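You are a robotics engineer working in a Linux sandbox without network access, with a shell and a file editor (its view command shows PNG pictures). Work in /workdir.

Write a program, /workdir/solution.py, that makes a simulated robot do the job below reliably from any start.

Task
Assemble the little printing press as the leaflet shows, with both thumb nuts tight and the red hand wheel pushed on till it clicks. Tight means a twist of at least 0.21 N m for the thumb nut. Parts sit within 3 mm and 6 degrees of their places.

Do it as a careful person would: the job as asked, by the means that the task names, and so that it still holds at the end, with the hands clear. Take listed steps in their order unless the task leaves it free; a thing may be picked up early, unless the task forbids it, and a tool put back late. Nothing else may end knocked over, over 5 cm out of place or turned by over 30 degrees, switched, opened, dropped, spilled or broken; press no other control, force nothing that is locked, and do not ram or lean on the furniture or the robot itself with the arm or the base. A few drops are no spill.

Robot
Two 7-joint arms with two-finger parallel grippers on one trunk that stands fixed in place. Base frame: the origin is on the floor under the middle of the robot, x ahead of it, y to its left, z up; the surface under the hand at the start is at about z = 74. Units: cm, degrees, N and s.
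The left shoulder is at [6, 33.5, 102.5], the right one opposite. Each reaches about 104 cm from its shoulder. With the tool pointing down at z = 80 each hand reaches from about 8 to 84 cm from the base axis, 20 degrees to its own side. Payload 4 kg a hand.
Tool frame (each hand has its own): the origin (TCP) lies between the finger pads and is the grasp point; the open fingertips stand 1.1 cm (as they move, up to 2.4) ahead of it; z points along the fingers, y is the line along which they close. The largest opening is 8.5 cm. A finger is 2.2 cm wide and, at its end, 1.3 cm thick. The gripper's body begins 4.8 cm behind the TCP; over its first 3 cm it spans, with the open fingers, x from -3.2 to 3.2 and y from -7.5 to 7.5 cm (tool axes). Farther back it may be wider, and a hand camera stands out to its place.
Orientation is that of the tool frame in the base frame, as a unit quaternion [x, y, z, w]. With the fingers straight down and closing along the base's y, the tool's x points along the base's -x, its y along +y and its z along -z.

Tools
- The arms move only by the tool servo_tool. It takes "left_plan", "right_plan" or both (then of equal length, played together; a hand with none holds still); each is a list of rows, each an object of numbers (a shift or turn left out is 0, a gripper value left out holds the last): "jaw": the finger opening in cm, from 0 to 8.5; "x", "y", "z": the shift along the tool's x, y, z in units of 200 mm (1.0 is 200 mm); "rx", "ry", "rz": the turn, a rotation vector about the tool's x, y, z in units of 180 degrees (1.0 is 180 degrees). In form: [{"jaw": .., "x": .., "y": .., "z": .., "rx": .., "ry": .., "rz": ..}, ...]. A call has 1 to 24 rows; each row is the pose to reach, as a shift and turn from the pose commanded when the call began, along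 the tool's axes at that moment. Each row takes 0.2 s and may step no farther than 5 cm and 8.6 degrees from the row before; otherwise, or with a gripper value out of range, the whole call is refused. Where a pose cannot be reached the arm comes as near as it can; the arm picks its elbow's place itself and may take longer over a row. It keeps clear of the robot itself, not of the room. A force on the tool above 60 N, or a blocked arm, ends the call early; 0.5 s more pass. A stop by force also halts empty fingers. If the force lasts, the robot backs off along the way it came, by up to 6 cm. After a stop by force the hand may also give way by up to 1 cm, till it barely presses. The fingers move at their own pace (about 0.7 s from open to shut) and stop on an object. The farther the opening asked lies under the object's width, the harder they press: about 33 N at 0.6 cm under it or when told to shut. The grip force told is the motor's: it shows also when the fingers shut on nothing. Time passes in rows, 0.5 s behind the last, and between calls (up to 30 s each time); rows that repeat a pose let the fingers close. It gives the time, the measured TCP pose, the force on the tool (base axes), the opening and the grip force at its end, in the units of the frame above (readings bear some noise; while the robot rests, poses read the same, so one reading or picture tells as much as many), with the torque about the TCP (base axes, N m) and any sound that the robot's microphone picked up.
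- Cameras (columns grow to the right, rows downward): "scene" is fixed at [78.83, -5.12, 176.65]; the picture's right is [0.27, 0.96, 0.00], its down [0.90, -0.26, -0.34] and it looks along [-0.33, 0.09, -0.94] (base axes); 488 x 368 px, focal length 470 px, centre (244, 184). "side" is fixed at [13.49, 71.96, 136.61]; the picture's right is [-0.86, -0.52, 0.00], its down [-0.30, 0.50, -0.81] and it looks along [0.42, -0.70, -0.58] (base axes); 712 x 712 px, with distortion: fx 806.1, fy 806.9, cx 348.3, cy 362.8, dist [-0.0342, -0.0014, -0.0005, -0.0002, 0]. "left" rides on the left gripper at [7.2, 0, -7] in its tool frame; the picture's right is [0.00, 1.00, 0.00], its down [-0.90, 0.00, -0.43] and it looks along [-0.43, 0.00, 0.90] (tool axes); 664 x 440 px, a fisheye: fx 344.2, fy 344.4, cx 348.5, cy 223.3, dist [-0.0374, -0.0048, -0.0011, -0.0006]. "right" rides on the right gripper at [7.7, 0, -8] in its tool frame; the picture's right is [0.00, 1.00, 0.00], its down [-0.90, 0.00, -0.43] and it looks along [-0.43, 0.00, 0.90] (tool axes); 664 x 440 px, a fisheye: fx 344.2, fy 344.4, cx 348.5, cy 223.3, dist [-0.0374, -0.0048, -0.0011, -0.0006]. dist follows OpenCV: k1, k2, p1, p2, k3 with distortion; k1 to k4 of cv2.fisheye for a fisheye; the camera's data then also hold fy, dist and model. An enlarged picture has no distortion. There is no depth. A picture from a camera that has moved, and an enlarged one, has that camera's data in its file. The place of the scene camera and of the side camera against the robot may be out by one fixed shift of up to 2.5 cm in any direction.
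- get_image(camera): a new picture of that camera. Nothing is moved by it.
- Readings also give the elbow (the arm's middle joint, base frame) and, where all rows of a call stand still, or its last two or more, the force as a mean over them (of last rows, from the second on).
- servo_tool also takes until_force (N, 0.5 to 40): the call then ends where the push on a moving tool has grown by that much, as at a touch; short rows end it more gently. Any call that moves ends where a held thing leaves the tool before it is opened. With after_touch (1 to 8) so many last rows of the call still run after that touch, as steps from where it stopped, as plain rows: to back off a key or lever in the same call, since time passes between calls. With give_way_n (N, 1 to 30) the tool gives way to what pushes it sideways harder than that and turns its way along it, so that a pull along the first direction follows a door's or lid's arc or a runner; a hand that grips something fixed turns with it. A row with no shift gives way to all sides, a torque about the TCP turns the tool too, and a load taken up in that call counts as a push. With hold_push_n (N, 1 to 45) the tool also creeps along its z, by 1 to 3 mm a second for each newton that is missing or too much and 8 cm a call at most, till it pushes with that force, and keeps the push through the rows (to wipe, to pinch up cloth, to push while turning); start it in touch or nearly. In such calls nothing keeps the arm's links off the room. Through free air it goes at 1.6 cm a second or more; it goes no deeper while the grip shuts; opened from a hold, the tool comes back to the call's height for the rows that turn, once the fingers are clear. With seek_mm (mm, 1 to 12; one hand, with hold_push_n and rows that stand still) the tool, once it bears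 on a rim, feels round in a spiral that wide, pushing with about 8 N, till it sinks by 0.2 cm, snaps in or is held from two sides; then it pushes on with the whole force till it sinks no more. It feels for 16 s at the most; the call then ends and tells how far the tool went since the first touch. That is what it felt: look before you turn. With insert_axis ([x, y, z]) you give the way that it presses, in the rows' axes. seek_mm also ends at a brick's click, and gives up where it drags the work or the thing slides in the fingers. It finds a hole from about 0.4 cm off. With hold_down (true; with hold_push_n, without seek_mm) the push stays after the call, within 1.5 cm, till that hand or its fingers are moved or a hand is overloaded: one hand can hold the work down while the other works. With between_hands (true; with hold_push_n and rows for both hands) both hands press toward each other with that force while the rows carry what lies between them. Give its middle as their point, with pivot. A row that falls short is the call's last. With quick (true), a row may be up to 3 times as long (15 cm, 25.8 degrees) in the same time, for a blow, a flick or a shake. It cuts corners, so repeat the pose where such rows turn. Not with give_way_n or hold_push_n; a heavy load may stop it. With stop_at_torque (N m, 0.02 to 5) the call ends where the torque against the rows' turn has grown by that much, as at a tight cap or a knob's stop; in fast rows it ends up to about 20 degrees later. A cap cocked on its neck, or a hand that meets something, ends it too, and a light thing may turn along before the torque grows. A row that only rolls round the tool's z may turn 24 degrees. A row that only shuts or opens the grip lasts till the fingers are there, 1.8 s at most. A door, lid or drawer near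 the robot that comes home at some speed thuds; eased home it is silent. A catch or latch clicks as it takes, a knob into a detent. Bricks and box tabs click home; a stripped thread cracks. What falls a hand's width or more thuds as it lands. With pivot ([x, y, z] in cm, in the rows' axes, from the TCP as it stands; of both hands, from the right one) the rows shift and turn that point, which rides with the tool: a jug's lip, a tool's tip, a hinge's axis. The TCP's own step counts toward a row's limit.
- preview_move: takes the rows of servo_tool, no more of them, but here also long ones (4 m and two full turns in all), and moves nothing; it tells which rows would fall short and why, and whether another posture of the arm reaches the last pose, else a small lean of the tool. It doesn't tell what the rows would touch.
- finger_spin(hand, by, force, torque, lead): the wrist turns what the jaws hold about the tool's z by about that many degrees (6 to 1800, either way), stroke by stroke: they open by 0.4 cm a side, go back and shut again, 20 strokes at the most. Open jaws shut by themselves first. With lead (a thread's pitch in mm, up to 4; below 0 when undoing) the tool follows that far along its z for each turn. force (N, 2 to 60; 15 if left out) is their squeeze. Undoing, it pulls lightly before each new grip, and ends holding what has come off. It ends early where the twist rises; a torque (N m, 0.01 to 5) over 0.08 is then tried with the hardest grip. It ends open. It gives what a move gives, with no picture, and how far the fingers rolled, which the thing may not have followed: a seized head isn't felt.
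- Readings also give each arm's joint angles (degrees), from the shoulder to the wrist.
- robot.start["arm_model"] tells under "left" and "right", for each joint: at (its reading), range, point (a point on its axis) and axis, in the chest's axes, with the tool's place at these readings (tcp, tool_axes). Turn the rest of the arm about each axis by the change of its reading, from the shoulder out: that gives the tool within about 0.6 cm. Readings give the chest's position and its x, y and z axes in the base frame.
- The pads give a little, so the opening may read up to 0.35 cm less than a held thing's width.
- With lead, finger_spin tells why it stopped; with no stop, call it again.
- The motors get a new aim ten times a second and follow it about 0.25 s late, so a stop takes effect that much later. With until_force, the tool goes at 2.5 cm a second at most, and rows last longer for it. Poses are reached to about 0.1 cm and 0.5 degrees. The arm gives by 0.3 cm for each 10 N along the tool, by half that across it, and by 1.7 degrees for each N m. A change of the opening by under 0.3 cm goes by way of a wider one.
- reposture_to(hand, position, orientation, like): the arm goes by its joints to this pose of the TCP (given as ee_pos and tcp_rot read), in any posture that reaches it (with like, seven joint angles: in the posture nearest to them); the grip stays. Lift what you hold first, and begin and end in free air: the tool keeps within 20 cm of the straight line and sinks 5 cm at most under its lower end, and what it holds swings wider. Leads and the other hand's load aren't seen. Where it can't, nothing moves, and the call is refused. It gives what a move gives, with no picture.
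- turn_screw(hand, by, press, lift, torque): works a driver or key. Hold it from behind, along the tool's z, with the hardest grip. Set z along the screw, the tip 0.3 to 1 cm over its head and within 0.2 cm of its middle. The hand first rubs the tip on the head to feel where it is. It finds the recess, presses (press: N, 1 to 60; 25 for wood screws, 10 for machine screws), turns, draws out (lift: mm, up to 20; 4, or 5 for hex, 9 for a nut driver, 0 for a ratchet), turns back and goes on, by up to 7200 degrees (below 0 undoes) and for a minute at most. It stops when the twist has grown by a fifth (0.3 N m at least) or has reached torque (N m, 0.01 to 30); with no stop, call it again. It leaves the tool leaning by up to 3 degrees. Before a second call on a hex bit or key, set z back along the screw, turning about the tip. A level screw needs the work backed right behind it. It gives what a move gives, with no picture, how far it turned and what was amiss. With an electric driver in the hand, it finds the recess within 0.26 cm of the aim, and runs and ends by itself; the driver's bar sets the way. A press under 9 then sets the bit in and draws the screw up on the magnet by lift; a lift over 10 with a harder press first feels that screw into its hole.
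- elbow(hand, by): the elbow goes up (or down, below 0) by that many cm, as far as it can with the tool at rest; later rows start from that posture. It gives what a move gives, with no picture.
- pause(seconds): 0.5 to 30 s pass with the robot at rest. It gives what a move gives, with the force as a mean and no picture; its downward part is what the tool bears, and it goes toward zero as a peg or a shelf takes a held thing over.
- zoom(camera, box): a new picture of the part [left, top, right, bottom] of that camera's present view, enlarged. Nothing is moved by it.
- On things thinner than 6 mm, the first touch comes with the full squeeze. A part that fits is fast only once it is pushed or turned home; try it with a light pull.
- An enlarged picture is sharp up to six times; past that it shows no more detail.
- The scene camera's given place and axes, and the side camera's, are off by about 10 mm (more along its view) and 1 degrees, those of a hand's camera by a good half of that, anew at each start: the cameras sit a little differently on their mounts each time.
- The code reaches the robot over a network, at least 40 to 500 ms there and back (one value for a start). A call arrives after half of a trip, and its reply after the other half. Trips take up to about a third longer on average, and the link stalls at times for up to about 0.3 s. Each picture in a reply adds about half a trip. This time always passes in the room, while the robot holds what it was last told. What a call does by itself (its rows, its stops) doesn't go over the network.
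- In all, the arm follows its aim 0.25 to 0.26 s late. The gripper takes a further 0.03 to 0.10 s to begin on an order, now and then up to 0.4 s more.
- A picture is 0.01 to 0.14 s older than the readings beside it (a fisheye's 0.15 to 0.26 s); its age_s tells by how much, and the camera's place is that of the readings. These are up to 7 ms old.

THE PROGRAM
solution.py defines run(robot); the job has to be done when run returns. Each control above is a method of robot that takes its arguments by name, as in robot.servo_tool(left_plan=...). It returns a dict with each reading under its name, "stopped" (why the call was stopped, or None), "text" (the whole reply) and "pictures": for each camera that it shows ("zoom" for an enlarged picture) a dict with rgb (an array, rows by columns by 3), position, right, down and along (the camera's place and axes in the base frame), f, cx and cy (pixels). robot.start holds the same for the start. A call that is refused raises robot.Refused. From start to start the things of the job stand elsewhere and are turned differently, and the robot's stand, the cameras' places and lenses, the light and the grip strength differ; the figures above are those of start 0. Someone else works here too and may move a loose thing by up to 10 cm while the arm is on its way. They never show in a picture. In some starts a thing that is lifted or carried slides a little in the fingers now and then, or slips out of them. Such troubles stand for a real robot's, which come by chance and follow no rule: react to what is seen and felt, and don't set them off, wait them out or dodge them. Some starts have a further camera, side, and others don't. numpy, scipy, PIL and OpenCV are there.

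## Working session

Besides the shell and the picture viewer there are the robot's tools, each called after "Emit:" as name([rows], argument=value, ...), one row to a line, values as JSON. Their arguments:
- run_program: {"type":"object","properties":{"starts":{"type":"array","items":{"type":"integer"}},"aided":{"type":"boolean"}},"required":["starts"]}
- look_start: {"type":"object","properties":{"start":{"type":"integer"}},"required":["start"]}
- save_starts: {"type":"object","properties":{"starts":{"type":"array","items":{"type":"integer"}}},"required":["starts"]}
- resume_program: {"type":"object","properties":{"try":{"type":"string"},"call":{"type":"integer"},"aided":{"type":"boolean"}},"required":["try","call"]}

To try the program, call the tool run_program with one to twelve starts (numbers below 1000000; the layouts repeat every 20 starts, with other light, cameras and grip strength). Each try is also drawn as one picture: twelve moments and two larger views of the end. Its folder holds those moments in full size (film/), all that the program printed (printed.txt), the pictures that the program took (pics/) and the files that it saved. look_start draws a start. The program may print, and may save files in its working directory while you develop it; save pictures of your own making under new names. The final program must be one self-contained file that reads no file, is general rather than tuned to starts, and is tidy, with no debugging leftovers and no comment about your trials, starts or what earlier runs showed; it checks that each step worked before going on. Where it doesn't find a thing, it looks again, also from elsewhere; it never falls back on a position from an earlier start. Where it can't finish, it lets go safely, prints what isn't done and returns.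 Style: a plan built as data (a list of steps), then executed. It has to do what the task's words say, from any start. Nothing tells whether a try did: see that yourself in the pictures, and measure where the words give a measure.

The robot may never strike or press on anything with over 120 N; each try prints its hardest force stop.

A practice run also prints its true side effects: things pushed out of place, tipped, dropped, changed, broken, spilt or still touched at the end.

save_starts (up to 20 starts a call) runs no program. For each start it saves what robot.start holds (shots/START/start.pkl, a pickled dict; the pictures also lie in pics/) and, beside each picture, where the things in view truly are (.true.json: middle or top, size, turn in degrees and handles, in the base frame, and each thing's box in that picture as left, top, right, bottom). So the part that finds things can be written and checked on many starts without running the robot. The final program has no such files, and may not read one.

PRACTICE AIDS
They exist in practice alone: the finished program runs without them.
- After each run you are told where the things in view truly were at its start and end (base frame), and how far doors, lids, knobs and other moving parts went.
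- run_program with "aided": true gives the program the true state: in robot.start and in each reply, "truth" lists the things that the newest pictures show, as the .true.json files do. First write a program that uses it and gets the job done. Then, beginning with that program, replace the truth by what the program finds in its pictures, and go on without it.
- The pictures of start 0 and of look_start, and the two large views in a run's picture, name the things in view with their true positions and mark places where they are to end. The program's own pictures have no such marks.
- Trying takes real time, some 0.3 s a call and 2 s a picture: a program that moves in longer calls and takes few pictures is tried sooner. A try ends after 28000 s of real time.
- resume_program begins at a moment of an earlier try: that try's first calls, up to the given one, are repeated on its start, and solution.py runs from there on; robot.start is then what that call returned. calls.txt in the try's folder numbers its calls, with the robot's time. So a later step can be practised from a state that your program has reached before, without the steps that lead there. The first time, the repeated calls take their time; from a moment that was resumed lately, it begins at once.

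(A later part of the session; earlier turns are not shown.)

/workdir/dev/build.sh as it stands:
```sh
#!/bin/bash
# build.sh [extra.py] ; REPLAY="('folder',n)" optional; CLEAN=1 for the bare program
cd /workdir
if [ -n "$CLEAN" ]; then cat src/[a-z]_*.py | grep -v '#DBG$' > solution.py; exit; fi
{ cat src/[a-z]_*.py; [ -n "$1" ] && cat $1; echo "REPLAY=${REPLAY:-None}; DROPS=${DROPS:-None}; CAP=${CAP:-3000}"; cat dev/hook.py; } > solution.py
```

View /tmp/m.png

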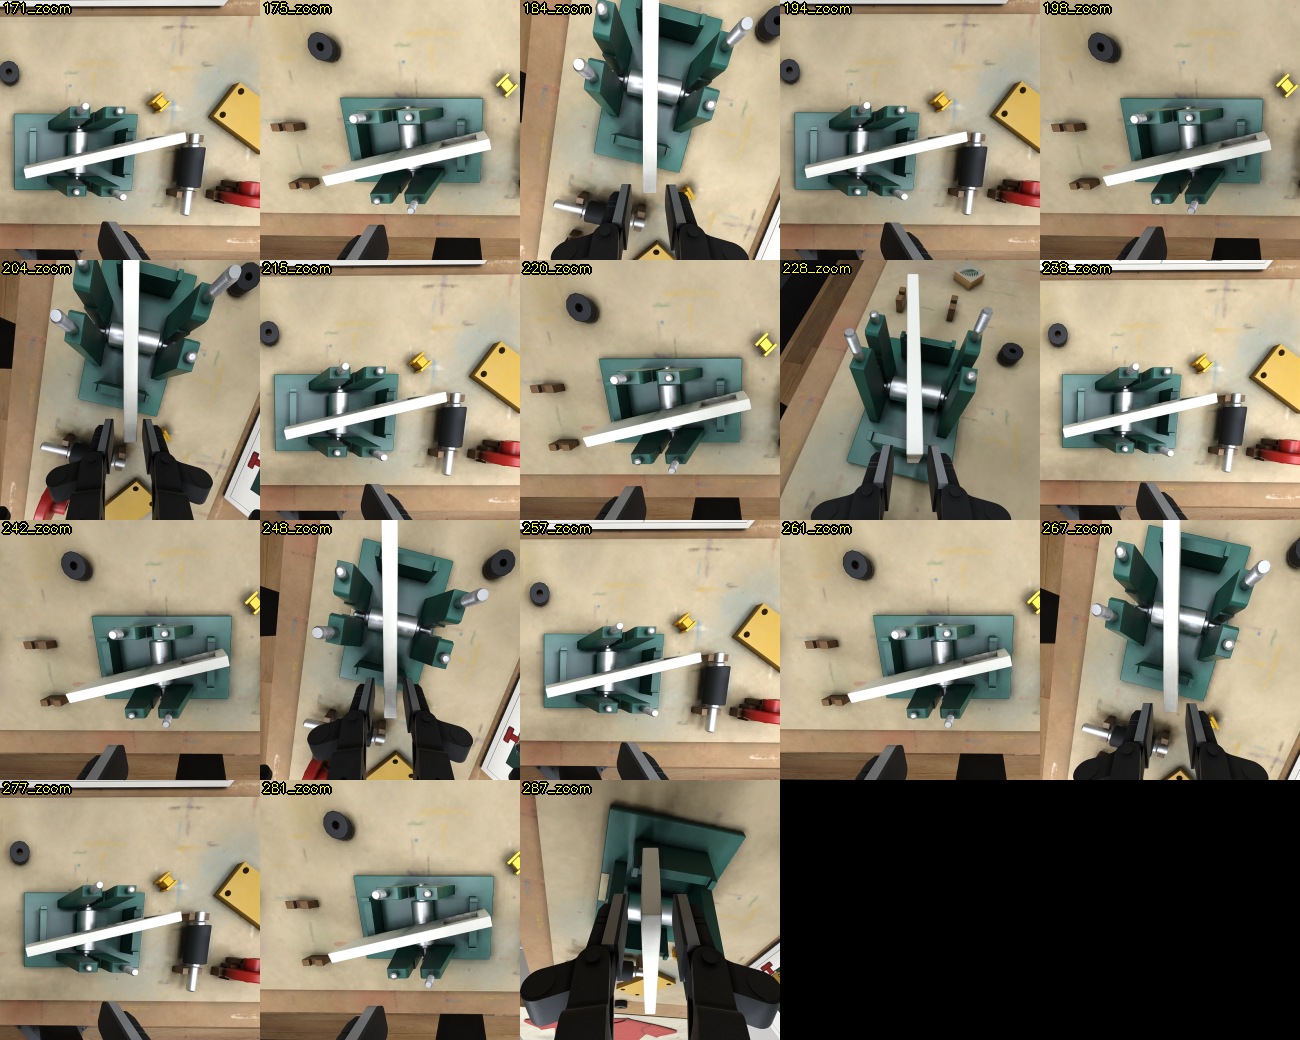

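```bash
cd /workdir; CLEAN=1 dev/build.sh && python3 dev/lint.py; wc -l solution.py; grep -n -i -E "DBG|note\(|pickle|open\(|truth|inject" solution.py | head; cp solution.py dev/solution_clean_033.py; md5sum solution.py
```

```text
no docstring: pose(4) camera_pose(3) sample(4) rod(3) shown(3) cost(5)
1991 lines
1991 solution.py
6336662565a9912b0f5c139d24653c92  solution.py
```

Emit:
run_program(starts=[422,425,426,428,429,430,431,433,434,436,437,438])

```text
start 422: the program ran to its end; ended at 1522 s after 735 calls; force stops 0; side effects: none; picture: runs/033_start422/film.png
truly, at the start (base frame, cm): steel roller middle [38.2, 17.0, 76.6], turned -90.0 degrees; rubber roller middle [37.0, -17.0, 76.8], turned -90.0 degrees; press bed middle [58.0, 33.1, 75.1], turned -52.0 degrees; fern printing block middle [50.4, 6.7, 75.3], turned -57.0 degrees; brass bearing middle [58.8, 0.6, 75.4], turned -62.0 degrees; brass bearing middle [30.2, -26.0, 75.4], turned 31.0 degrees; top plate middle [53.8, -28.9, 75.1], turned 102.0 degrees; thumb nut middle [36.5, 34.4, 75.4], turned 16.0 degrees; thumb nut middle [43.6, -36.3, 75.4], turned -158.0 degrees; red hand wheel middle [34.6, -24.9, 77.9], turned -90.0 degrees; hand press frame middle [40.2, 0.0, 80.8], turned -90.0 degrees; beige project board middle [44.2, 0.0, 75.4], turned -90.0 degrees; printing press leaflet middle [71.5, -1.2, 87.3], turned -90.0 degrees
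truly, at the end (base frame, cm): steel roller middle [40.2, 0.1, 77.3], turned -90.0 degrees; rubber roller middle [39.1, 0.0, 82.2], turned -90.0 degrees; press bed middle [40.3, 0.1, 79.3], turned -90.0 degrees; fern printing block middle [40.3, -5.5, 80.1], turned -90.0 degrees; brass bearing middle [44.4, 0.0, 83.6], turned -90.0 degrees; brass bearing middle [36.0, 0.1, 83.6], turned 90.0 degrees; top plate middle [40.1, 0.1, 84.9], turned -90.0 degrees; thumb nut middle [36.0, -2.0, 86.3], turned -19.0 degrees; thumb nut middle [44.4, 2.0, 86.3], turned 165.0 degrees; red hand wheel middle [33.0, 0.0, 82.2], turned -90.0 degrees
Trying again to slide the far bearing in: the bearing was laid down to be taken anew.
Trying again to set the top plate on the studs: the right arm was stopped: stopped in row 22 (right hand): the held thing left the tool; the commanded pose is now the measured one.
The thumb nut bears a twist of 0.38 N m.
Trying again to screw the near thumb nut tight: the thumb nut has slipped out of the fingers.
Trying again to screw the near thumb nut tight: the left arm was stopped: stopped in row 1 (left hand): the held thing left the tool; the commanded pose is now the measured one.
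The thumb nut bears a twist of 0.43 N m.
The press is assembled.

start 425: the program ran to its end; ended at 1578 s after 724 calls; force stops 0; side effects: none; picture: runs/033_start425/film.png
truly, at the start (base frame, cm): steel roller middle [48.2, 17.0, 76.6], turned -90.0 degrees; rubber roller middle [47.0, -17.0, 76.8], turned -90.0 degrees; press bed middle [67.0, 34.9, 75.1], turned 73.0 degrees; fern printing block middle [40.2, 7.0, 75.3], turned -110.0 degrees; brass bearing middle [41.6, 32.1, 75.4], turned -125.0 degrees; brass bearing middle [48.8, -24.0, 75.4], turned -34.0 degrees; top plate middle [62.1, -6.5, 75.1], turned 9.0 degrees; thumb nut middle [68.0, 18.5, 75.4], turned 121.0 degrees; thumb nut middle [62.6, -31.2, 75.4], turned 124.0 degrees; red hand wheel middle [44.6, -25.0, 77.9], turned -90.0 degrees; hand press frame middle [50.2, 0.0, 80.8], turned -90.0 degrees; beige project board middle [54.2, 0.0, 75.4], turned -90.0 degrees; printing press leaflet middle [81.2, 0.0, 87.3], turned -90.0 degrees
truly, at the end (base frame, cm): steel roller middle [50.1, -0.1, 77.3], turned -90.0 degrees; rubber roller middle [49.0, 0.0, 82.2], turned -90.0 degrees; press bed middle [50.1, 0.0, 79.3], turned -90.0 degrees; fern printing block middle [50.1, -5.6, 80.1], turned -90.0 degrees; brass bearing middle [54.4, 0.0, 83.6], turned -90.0 degrees; brass bearing middle [46.0, 0.0, 83.6], turned -90.0 degrees; top plate middle [50.1, 0.0, 84.9], turned 90.0 degrees; thumb nut middle [45.9, -2.0, 86.3], turned 118.0 degrees; thumb nut middle [54.3, 2.0, 86.3], turned 111.0 degrees; red hand wheel middle [43.0, 0.0, 82.2], turned -90.0 degrees
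Trying again to slide the far bearing in: the bearing has slipped out of the fingers.
Trying again to slide the far bearing in: the left arm was stopped: stopped in row 1 (left hand): the held thing left the tool; the commanded pose is now the measured one.
Trying again to slide the far bearing in: the left arm was stopped: stopped in row 7 (left hand): the held thing left the tool; the commanded pose is now the measured one.
The thumb nut bears a twist of 0.29 N m.
The thumb nut bears a twist of 0.29 N m.
The press is assembled.

start 426: the program ran to its end; ended at 1608 s after 783 calls; force stops 0; side effects: none; picture: runs/033_start426/film.png
truly, at the start (base frame, cm): steel roller middle [38.2, 17.0, 76.6], turned -90.0 degrees; rubber roller middle [37.0, -17.0, 76.8], turned -90.0 degrees; press bed middle [55.6, 34.9, 75.1], turned 17.0 degrees; fern printing block middle [29.3, 27.8, 75.3], turned 160.0 degrees; brass bearing middle [49.3, 6.7, 75.4], turned -142.0 degrees; brass bearing middle [33.4, -32.8, 75.4], turned -154.0 degrees; top plate middle [55.7, -10.2, 75.1], turned 169.0 degrees; thumb nut middle [34.0, 34.0, 75.4], turned -29.0 degrees; thumb nut middle [46.8, -34.4, 75.4], turned -156.0 degrees; red hand wheel middle [34.6, -25.0, 77.9], turned -90.0 degrees; hand press frame middle [40.2, 0.0, 80.8], turned -90.0 degrees; printing press leaflet middle [71.8, -1.6, 87.3], turned -91.0 degrees; beige project board middle [44.2, 0.0, 75.4], turned -90.0 degrees
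truly, at the end (base frame, cm): steel roller middle [40.2, 0.0, 77.3], turned -90.0 degrees; rubber roller middle [39.1, 0.0, 82.2], turned -90.0 degrees; press bed middle [40.2, 0.1, 79.3], turned -90.0 degrees; fern printing block middle [40.2, -5.5, 80.1], turned -91.0 degrees; brass bearing middle [36.1, 0.0, 83.6], turned -90.0 degrees; brass bearing middle [44.5, 0.0, 83.6], turned -90.0 degrees; top plate middle [40.2, -0.1, 84.9], turned 90.0 degrees; thumb nut middle [36.0, -2.0, 86.3], turned -131.0 degrees; thumb nut middle [44.4, 2.0, 86.3], turned 154.0 degrees; red hand wheel middle [33.1, 0.0, 82.2], turned -90.0 degrees
Trying again to slide the far bearing in: the right arm was stopped: stopped in row 3 (right hand): the held thing left the tool; the commanded pose is now the measured one.
Trying again to slide the far bearing in: the bearing was laid down to be taken anew.
Trying again to slide the far bearing in: the bearing was laid down to be taken anew.
Trying again to set the top plate on the studs: the top plate has slipped out of the fingers.
The thumb nut bears a twist of 0.40 N m.
Trying again to screw the near thumb nut tight: the left arm was stopped: stopped in row 16 (left hand): the held thing left the tool; the commanded pose is now the measured one.
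The thumb nut bears a twist of 0.30 N m.
The press is assembled.

start 428: the program ran to its end; ended at 1441 s after 642 calls; force stops 0; side effects: none; picture: runs/033_start428/film.png
truly, at the start (base frame, cm): steel roller middle [38.2, 22.0, 76.6], turned -90.0 degrees; rubber roller middle [37.0, -12.0, 76.8], turned -90.0 degrees; press bed middle [53.6, 34.4, 75.1], turned -61.0 degrees; fern printing block middle [30.7, 12.7, 75.3], turned 8.0 degrees; brass bearing middle [41.6, 41.9, 75.4], turned -153.0 degrees; brass bearing middle [27.4, -25.0, 75.0], turned -97.0 degrees; top plate middle [53.6, 4.3, 75.1], turned -133.0 degrees; thumb nut middle [27.2, 33.5, 75.1], turned 5.0 degrees; thumb nut middle [29.4, 3.5, 75.4], turned 46.0 degrees; red hand wheel middle [34.6, -19.9, 77.9], turned -90.0 degrees; hand press frame middle [40.2, 5.0, 80.8], turned -90.0 degrees; beige project board middle [44.2, 5.0, 75.4], turned -90.0 degrees; printing press leaflet middle [71.7, 5.3, 87.3], turned -91.0 degrees
truly, at the end (base frame, cm): steel roller middle [40.3, 5.0, 77.3], turned -90.0 degrees; rubber roller middle [39.1, 5.0, 82.2], turned -90.0 degrees; press bed middle [40.2, 5.1, 79.3], turned -90.0 degrees; fern printing block middle [40.3, -0.5, 80.1], turned -90.0 degrees; brass bearing middle [36.0, 5.0, 83.6], turned -90.0 degrees; brass bearing middle [44.4, 5.0, 83.6], turned -90.0 degrees; top plate middle [40.1, 5.0, 84.9], turned -90.0 degrees; thumb nut middle [36.0, 3.0, 86.3], turned -8.0 degrees; thumb nut middle [44.4, 7.0, 86.3], turned 25.0 degrees; red hand wheel middle [33.0, 5.0, 82.2], turned -90.0 degrees; red t-shirt middle [41.2, -70.0, 74.2]
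Trying again to slide the far bearing in: the bearing was laid down to be taken anew.
The thumb nut bears a twist of 0.36 N m.
The thumb nut bears a twist of 0.34 N m.
The press is assembled.

start 429: the program ran to its end; ended at 1512 s after 662 calls; force stops 0; side effects: none; picture: runs/033_start429/film.png
truly, at the start (base frame, cm): steel roller middle [43.2, 22.0, 76.6], turned -90.0 degrees; rubber roller middle [42.0, -12.0, 76.8], turned -90.0 degrees; press bed middle [60.2, 29.0, 75.1], turned -90.0 degrees; fern printing block middle [37.2, 33.1, 75.3], turned 83.0 degrees; brass bearing middle [66.2, 31.9, 75.0], turned -62.0 degrees; brass bearing middle [56.5, -3.8, 75.4], turned 119.0 degrees; top plate middle [59.8, -21.1, 75.1], turned 150.0 degrees; thumb nut middle [51.1, 41.5, 75.4], turned -128.0 degrees; thumb nut middle [40.7, -32.8, 75.4], turned -104.0 degrees; red hand wheel middle [39.6, -19.9, 77.9], turned -90.0 degrees; hand press frame middle [45.2, 5.0, 80.8], turned -90.0 degrees; beige project board middle [49.2, 5.0, 75.4], turned -90.0 degrees; printing press leaflet middle [76.2, 5.0, 87.3], turned -90.0 degrees
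truly, at the end (base frame, cm): steel roller middle [45.3, 5.0, 77.3], turned -90.0 degrees; rubber roller middle [44.1, 5.0, 82.2], turned -90.0 degrees; press bed middle [45.2, 5.1, 79.3], turned -90.0 degrees; fern printing block middle [45.1, -0.6, 80.1], turned -90.0 degrees; brass bearing middle [41.0, 5.1, 83.6], turned -90.0 degrees; brass bearing middle [49.4, 5.0, 83.6], turned 90.0 degrees; top plate middle [45.3, 5.1, 84.9], turned 90.0 degrees; thumb nut middle [41.0, 3.0, 86.3], turned -161.0 degrees; thumb nut middle [49.4, 7.0, 86.3], turned -131.0 degrees; red hand wheel middle [38.1, 5.0, 82.2], turned -90.0 degrees
Trying again to slide the near bearing in: the bearing was laid down to be taken anew.
The thumb nut bears a twist of 0.28 N m.
The thumb nut bears a twist of 0.29 N m.
The press is assembled.

start 430: the program ran to its end; ended at 1526 s after 643 calls; force stops 0; side effects: none; picture: runs/033_start430/film.png
truly, at the start (base frame, cm): steel roller middle [43.2, 22.0, 76.6], turned -90.0 degrees; rubber roller middle [42.0, -12.0, 76.8], turned -90.0 degrees; press bed middle [58.1, 26.4, 75.1], turned -57.0 degrees; fern printing block middle [46.0, 41.1, 75.3], turned -11.0 degrees; brass bearing middle [34.6, 16.1, 75.4], turned -44.0 degrees; brass bearing middle [58.5, -6.7, 75.4], turned -179.0 degrees; top plate middle [52.4, -21.3, 75.1], turned 102.0 degrees; thumb nut middle [52.4, 42.2, 75.4], turned 22.0 degrees; thumb nut middle [36.7, -30.1, 75.4], turned -39.0 degrees; red hand wheel middle [39.6, -19.9, 77.9], turned -90.0 degrees; hand press frame middle [45.2, 5.0, 80.8], turned -90.0 degrees; beige project board middle [49.2, 5.0, 75.4], turned -90.0 degrees; printing press leaflet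 middle [76.2, 5.0, 87.3], turned -90.0 degrees
truly, at the end (base frame, cm): steel roller middle [45.1, 4.9, 77.3], turned -90.0 degrees; rubber roller middle [44.1, 5.0, 82.2], turned -90.0 degrees; press bed middle [45.1, 5.0, 79.3], turned -90.0 degrees; fern printing block middle [45.1, -0.5, 80.1], turned -91.0 degrees; brass bearing middle [41.0, 5.0, 83.6], turned -90.0 degrees; brass bearing middle [49.4, 5.0, 83.6], turned -90.0 degrees; top plate middle [45.1, 4.9, 84.9], turned 90.0 degrees; thumb nut middle [41.0, 3.0, 86.3], turned -10.0 degrees; thumb nut middle [49.4, 7.0, 86.3], turned -77.0 degrees; red hand wheel middle [38.0, 5.0, 82.2], turned -90.0 degrees
Trying again to lay the bed on the steel roller: the press bed has moved.
The thumb nut bears a twist of 0.44 N m.
The thumb nut bears a twist of 0.31 N m.
The press is assembled.

start 431: the program ran to its end; ended at 1362 s after 594 calls; force stops 0; side effects: none; picture: runs/033_start431/film.png
truly, at the start (base frame, cm): steel roller middle [43.2, 22.0, 76.6], turned -90.0 degrees; rubber roller middle [42.0, -12.0, 76.8], turned -90.0 degrees; press bed middle [60.2, 29.0, 75.1], turned -90.0 degrees; fern printing block middle [49.1, 31.1, 75.3], turned 142.0 degrees; brass bearing middle [51.3, 39.3, 75.4], turned -3.0 degrees; brass bearing middle [52.7, -7.3, 75.4], turned -46.0 degrees; top plate middle [50.4, -21.6, 75.1], turned 147.0 degrees; thumb nut middle [56.8, 15.1, 75.4], turned -89.0 degrees; thumb nut middle [47.7, -34.9, 74.9], turned 99.0 degrees; red hand wheel middle [39.6, -19.9, 77.9], turned -90.0 degrees; hand press frame middle [45.2, 5.0, 80.8], turned -90.0 degrees; beige project board middle [49.2, 5.0, 75.4], turned -90.0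 degrees
truly, at the end (base frame, cm): steel roller middle [45.2, 5.1, 77.3], turned -90.0 degrees; rubber roller middle [44.1, 5.0, 82.2], turned -90.0 degrees; press bed middle [45.2, 5.0, 79.3], turned -90.0 degrees; fern printing block middle [45.2, -0.5, 80.1], turned -90.0 degrees; brass bearing middle [49.4, 5.1, 83.6], turned -90.0 degrees; brass bearing middle [41.0, 5.1, 83.6], turned -90.0 degrees; top plate middle [45.2, 5.1, 84.9], turned 90.0 degrees; thumb nut middle [41.0, 3.0, 86.3], turned -101.0 degrees; thumb nut middle [49.4, 7.0, 86.3], turned 78.0 degrees; red hand wheel middle [38.0, 5.0, 82.2], turned -90.0 degrees
The thumb nut bears a twist of 0.27 N m.
The thumb nut bears a twist of 0.42 N m.
The press is assembled.

start 433: the program ran to its end; ended at 1355 s after 613 calls; force stops 0; side effects: none; picture: runs/033_start433/film.png
truly, at the start (base frame, cm): steel roller middle [38.2, 12.0, 76.6], turned -90.0 degrees; rubber roller middle [37.0, -22.0, 76.8], turned -90.0 degrees; press bed middle [46.2, 26.6, 75.1], turned -56.0 degrees; fern printing block middle [56.8, -0.7, 75.3], turned -6.0 degrees; brass bearing middle [56.6, 5.3, 75.4], turned 150.0 degrees; brass bearing middle [51.5, -34.1, 75.4], turned -20.0 degrees; top plate middle [55.3, -11.3, 75.1], turned -165.0 degrees; thumb nut middle [50.0, 5.7, 75.4], turned -10.0 degrees; thumb nut middle [54.5, -28.4, 75.4], turned -77.0 degrees; red hand wheel middle [34.6, -29.9, 77.9], turned -90.0 degrees; hand press frame middle [40.2, -5.0, 80.8], turned -90.0 degrees; beige project board middle [44.2, -5.0, 75.4], turned -90.0 degrees
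truly, at the end (base frame, cm): steel roller middle [40.2, -5.0, 77.3], turned -90.0 degrees; rubber roller middle [39.1, -5.0, 82.2], turned -90.0 degrees; press bed middle [40.2, -5.0, 79.3], turned -90.0 degrees; fern printing block middle [40.2, -10.6, 80.1], turned -90.0 degrees; brass bearing middle [44.4, -5.0, 83.6], turned 90.0 degrees; brass bearing middle [36.1, -5.0, 83.6], turned -90.0 degrees; top plate middle [40.2, -5.0, 84.9], turned -90.0 degrees; thumb nut middle [36.0, -7.0, 86.3], turned -38.0 degrees; thumb nut middle [44.4, -3.0, 86.3], turned -100.0 degrees; red hand wheel middle [33.0, -5.0, 82.2], turned -90.0 degrees
The thumb nut bears a twist of 0.33 N m.
The thumb nut bears a twist of 0.29 N m.
The press is assembled.

start 434: the program ran to its end; ended at 1363 s after 683 calls; force stops 0; side effects: none; picture: runs/033_start434/film.png
truly, at the start (base frame, cm): steel roller middle [48.2, 17.0, 76.6], turned -90.0 degrees; rubber roller middle [47.0, -17.0, 76.8], turned -90.0 degrees; press bed middle [46.0, 39.0, 75.1], turned 59.0 degrees; fern printing block middle [57.1, 23.0, 75.3], turned -84.0 degrees; brass bearing middle [57.0, 34.7, 75.4], turned 36.0 degrees; brass bearing middle [56.4, -25.4, 75.4], turned -105.0 degrees; top plate middle [64.3, -12.3, 75.1], turned -153.0 degrees; thumb nut middle [59.5, 4.1, 75.4], turned -62.0 degrees; thumb nut middle [45.9, -40.0, 75.1], turned -16.0 degrees; red hand wheel middle [44.6, -25.0, 77.9], turned -90.0 degrees; hand press frame middle [50.2, 0.0, 80.8], turned -90.0 degrees; beige project board middle [54.2, 0.0, 75.4], turned -90.0 degrees; printing press leaflet middle [81.2, 0.0, 87.3], turned -90.0 degrees
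truly, at the end (base frame, cm): steel roller middle [50.3, 0.0, 77.3], turned 90.0 degrees; rubber roller middle [49.1, 0.0, 82.2], turned -90.0 degrees; press bed middle [50.2, 0.1, 79.3], turned -90.0 degrees; fern printing block middle [50.2, -5.4, 80.1], turned -90.0 degrees; brass bearing middle [54.4, 0.0, 83.6], turned 90.0 degrees; brass bearing middle [46.0, 0.0, 83.6], turned -90.0 degrees; top plate middle [50.1, 0.1, 84.9], turned -90.0 degrees; thumb nut middle [46.0, -2.0, 86.3], turned -101.0 degrees; thumb nut middle [54.4, 2.0, 86.3], turned -44.0 degrees; red hand wheel middle [43.0, 0.0, 82.2], turned -90.0 degrees
Trying again to set the top plate on the studs: the top plate has moved.
The thumb nut bears a twist of 0.38 N m.
The thumb nut bears a twist of 0.33 N m.
The press is assembled.

start 436: the program ran to its end; ended at 1374 s after 652 calls; force stops 0; side effects: none; picture: runs/033_start436/film.png
truly, at the start (base frame, cm): steel roller middle [43.2, 32.0, 76.6], turned -90.0 degrees; rubber roller middle [42.0, -2.0, 76.8], turned -90.0 degrees; press bed middle [59.3, 10.8, 75.1], turned 80.0 degrees; fern printing block middle [53.7, 51.5, 75.3], turned -104.0 degrees; brass bearing middle [55.0, 23.2, 75.4], turned 94.0 degrees; brass bearing middle [43.2, -21.4, 75.4], turned -115.0 degrees; top plate middle [54.4, -12.9, 75.1], turned -70.0 degrees; thumb nut middle [32.2, 30.7, 75.1], turned -102.0 degrees; thumb nut middle [33.3, -14.1, 75.4], turned -61.0 degrees; red hand wheel middle [39.6, -10.0, 77.9], turned -90.0 degrees; hand press frame middle [45.2, 15.0, 80.8], turned -90.0 degrees; beige project board middle [49.2, 15.0, 75.4], turned -90.0 degrees; printing press leaflet middle [76.2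, 15.0, 87.3], turned -90.0 degrees
truly, at the end (base frame, cm): steel roller middle [45.1, 15.0, 77.3], turned -90.0 degrees; rubber roller middle [44.1, 15.0, 82.2], turned -90.0 degrees; press bed middle [45.1, 15.1, 79.3], turned -90.0 degrees; fern printing block middle [45.1, 9.5, 80.1], turned -90.0 degrees; brass bearing middle [49.4, 15.0, 83.6], turned 90.0 degrees; brass bearing middle [41.0, 15.0, 83.6], turned -90.0 degrees; top plate middle [45.3, 15.0, 84.9], turned -90.0 degrees; thumb nut middle [41.0, 13.0, 86.3], turned -134.0 degrees; thumb nut middle [49.4, 17.0, 86.3], turned -98.0 degrees; red hand wheel middle [38.1, 15.0, 82.2], turned -90.0 degrees; red t-shirt middle [46.2, -60.0, 74.2]
The thumb nut bears a twist of 0.28 N m.
The thumb nut bears a twist of 0.37 N m.
The press is assembled.

start 437: the program ran to its end; ended at 1375 s after 673 calls; force stops 0; side effects: none; picture: runs/033_start437/film.png
truly, at the start (base frame, cm): steel roller middle [43.2, 12.0, 76.6], turned -90.0 degrees; rubber roller middle [42.0, -22.0, 76.8], turned -90.0 degrees; press bed middle [57.6, 28.2, 75.1], turned 75.0 degrees; fern printing block middle [42.6, 26.0, 75.3], turned -112.0 degrees; brass bearing middle [47.9, 40.9, 74.8], turned -144.0 degrees; brass bearing middle [33.9, -28.8, 75.4], turned -110.0 degrees; top plate middle [54.7, -41.4, 75.1], turned 66.0 degrees; thumb nut middle [34.7, 10.7, 75.4], turned 171.0 degrees; thumb nut middle [35.8, -14.5, 75.4], turned -165.0 degrees; red hand wheel middle [39.6, -30.0, 77.9], turned -90.0 degrees; hand press frame middle [45.2, -5.0, 80.8], turned -90.0 degrees; beige project board middle [49.2, -5.0, 75.4], turned -90.0 degrees; printing press leaflet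 middle [76.2, -5.0, 87.3], turned -90.0 degrees
truly, at the end (base frame, cm): steel roller middle [45.2, -5.1, 77.3], turned -90.0 degrees; rubber roller middle [44.1, -5.0, 82.2], turned -90.0 degrees; press bed middle [45.1, -4.9, 79.3], turned -90.0 degrees; fern printing block middle [45.1, -10.5, 80.1], turned -90.0 degrees; brass bearing middle [49.4, -5.0, 83.6], turned -90.0 degrees; brass bearing middle [41.0, -5.0, 83.6], turned -90.0 degrees; top plate middle [45.3, -5.0, 84.9], turned 90.0 degrees; thumb nut middle [49.4, -3.0, 86.3], turned 141.0 degrees; thumb nut middle [41.0, -7.0, 86.3], turned 154.0 degrees; red hand wheel middle [38.0, -5.0, 82.2], turned -90.0 degrees
Trying again to slide the near bearing in: the right arm was stopped: stopped in row 6 (right hand): the force on the tool changed by as much as was asked; the commanded pose now lies on the row's line, as far along as the tool got.
Trying again to slide the near bearing in: the right arm was stopped: stopped in row 3 (right hand): the force on the tool changed by as much as was asked; the commanded pose now lies on the row's line, as far along as the tool got.
Trying again to slide the near bearing in: the bearing was laid down to be taken anew.
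The thumb nut bears a twist of 0.28 N m.
The thumb nut bears a twist of 0.42 N m.
The press is assembled.

start 438: the program ran to its end; ended at 1774 s after 824 calls; force stops 0; side effects: none; picture: runs/033_start438/film.png
truly, at the start (base frame, cm): steel roller middle [48.2, 17.0, 76.6], turned -90.0 degrees; rubber roller middle [47.0, -17.0, 76.8], turned -90.0 degrees; press bed middle [67.6, 28.4, 75.1], turned -180.0 degrees; fern printing block middle [58.1, 16.9, 75.3], turned -133.0 degrees; brass bearing middle [43.2, 36.4, 75.4], turned 35.0 degrees; brass bearing middle [42.2, -33.7, 75.4], turned -160.0 degrees; top plate middle [60.2, -22.4, 75.1], turned -95.0 degrees; thumb nut middle [42.2, 22.5, 75.4], turned -17.0 degrees; thumb nut middle [60.9, -33.3, 75.4], turned -14.0 degrees; red hand wheel middle [44.6, -25.0, 77.9], turned -90.0 degrees; hand press frame middle [50.2, 0.0, 80.8], turned -90.0 degrees; beige project board middle [54.2, 0.0, 75.4], turned -90.0 degrees; printing press leaflet middle [81.2, 0.0, 87.3], turned -90.0 degrees
truly, at the end (base frame, cm): steel roller middle [50.2, -0.1, 77.3], turned -90.0 degrees; rubber roller middle [49.1, 0.0, 82.2], turned -90.0 degrees; press bed middle [50.2, 0.0, 79.3], turned -90.0 degrees; fern printing block middle [50.1, -5.6, 80.1], turned -90.0 degrees; brass bearing middle [54.4, 0.0, 83.6], turned 90.0 degrees; brass bearing middle [46.0, 0.0, 83.6], turned 90.0 degrees; top plate middle [50.2, 0.0, 84.9], turned -90.0 degrees; thumb nut middle [54.4, 2.0, 86.3], turned -43.0 degrees; thumb nut middle [46.0, -2.0, 86.3], turned -15.0 degrees; red hand wheel middle [43.0, 0.0, 82.2], turned -90.0 degrees
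Trying again to slide the near bearing in: the right arm was stopped: stopped in row 10 (right hand): the held thing left the tool; the commanded pose is now the measured one.
Trying again to slide the near bearing in: the bearing has slipped out of the fingers.
Trying again to slide the near bearing in: the bearing has slipped out of the fingers.
Trying again to slide the near bearing in: the bearing was laid down to be taken anew.
Trying again to slide the near bearing in: the bearing was laid down to be taken anew.
The thumb nut bears a twist of 0.36 N m.
Trying again to screw the near thumb nut tight: the right arm was stopped: stopped in row 13 (right hand): the held thing left the tool; the commanded pose is now the measured one.
The thumb nut bears a twist of 0.33 N m.
The press is assembled.
```

View /workdir/runs/033_start434/film.png

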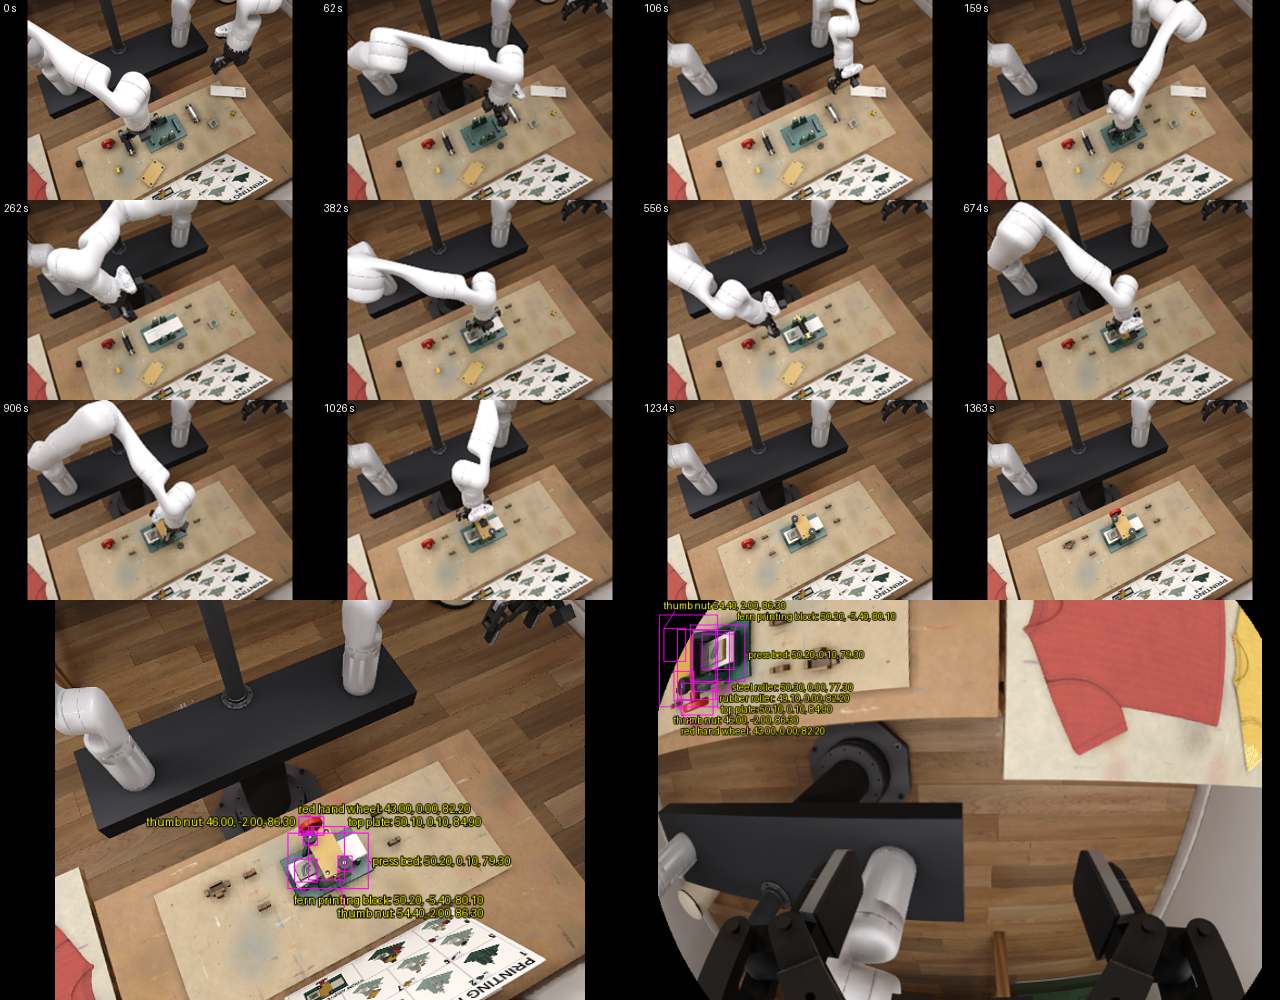

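```bash
cd /workdir; ls runs/033_start434 runs/033_start434/film; head -c 1500 runs/033_start434/printed.txt; echo; tail -30 runs/033_start434/calls.txt | cut -c1-220
```

```text
runs/033_start434:
calls.txt
film
film.png
pics
printed.txt
solution.py

runs/033_start434/film:
00_0s.png
01_62s.png
02_106s.png
03_159s.png
04_262s.png
05_382s.png
06_556s.png
07_674s.png
08_906s.png
09_1026s.png
10_1234s.png
11_1363s.png
Trying again to set the top plate on the studs: the top plate has moved.
The thumb nut bears a twist of 0.38 N m.
The thumb nut bears a twist of 0.33 N m.
The press is assembled.

654 1305.2 s get_image
655 1308.2 s servo_tool
656 1314.5 s reposture_to
657 1315.6 s pause
658 1315.7 s get_image
659 1320.2 s servo_tool
660 1321.8 s servo_tool
661 1322.9 s pause
662 1323.0 s zoom
663 1323.2 s get_image
664 1325.8 s servo_tool
665 1327.4 s servo_tool
666 1328.5 s pause
667 1328.6 s zoom
668 1328.8 s get_image
669 1335.7 s servo_tool
670 1340.5 s reposture_to
671 1341.6 s pause
672 1341.7 s get_image
673 1346.7 s servo_tool
674 1347.5 s servo_tool
675 1348.7 s pause
676 1348.8 s zoom
677 1349.0 s get_image
678 1350.5 s servo_tool
679 1351.6 s pause
680 1351.7 s zoom
681 1351.9 s get_image
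682 1358.2 s servo_tool
683 1363.1 s reposture_to
```

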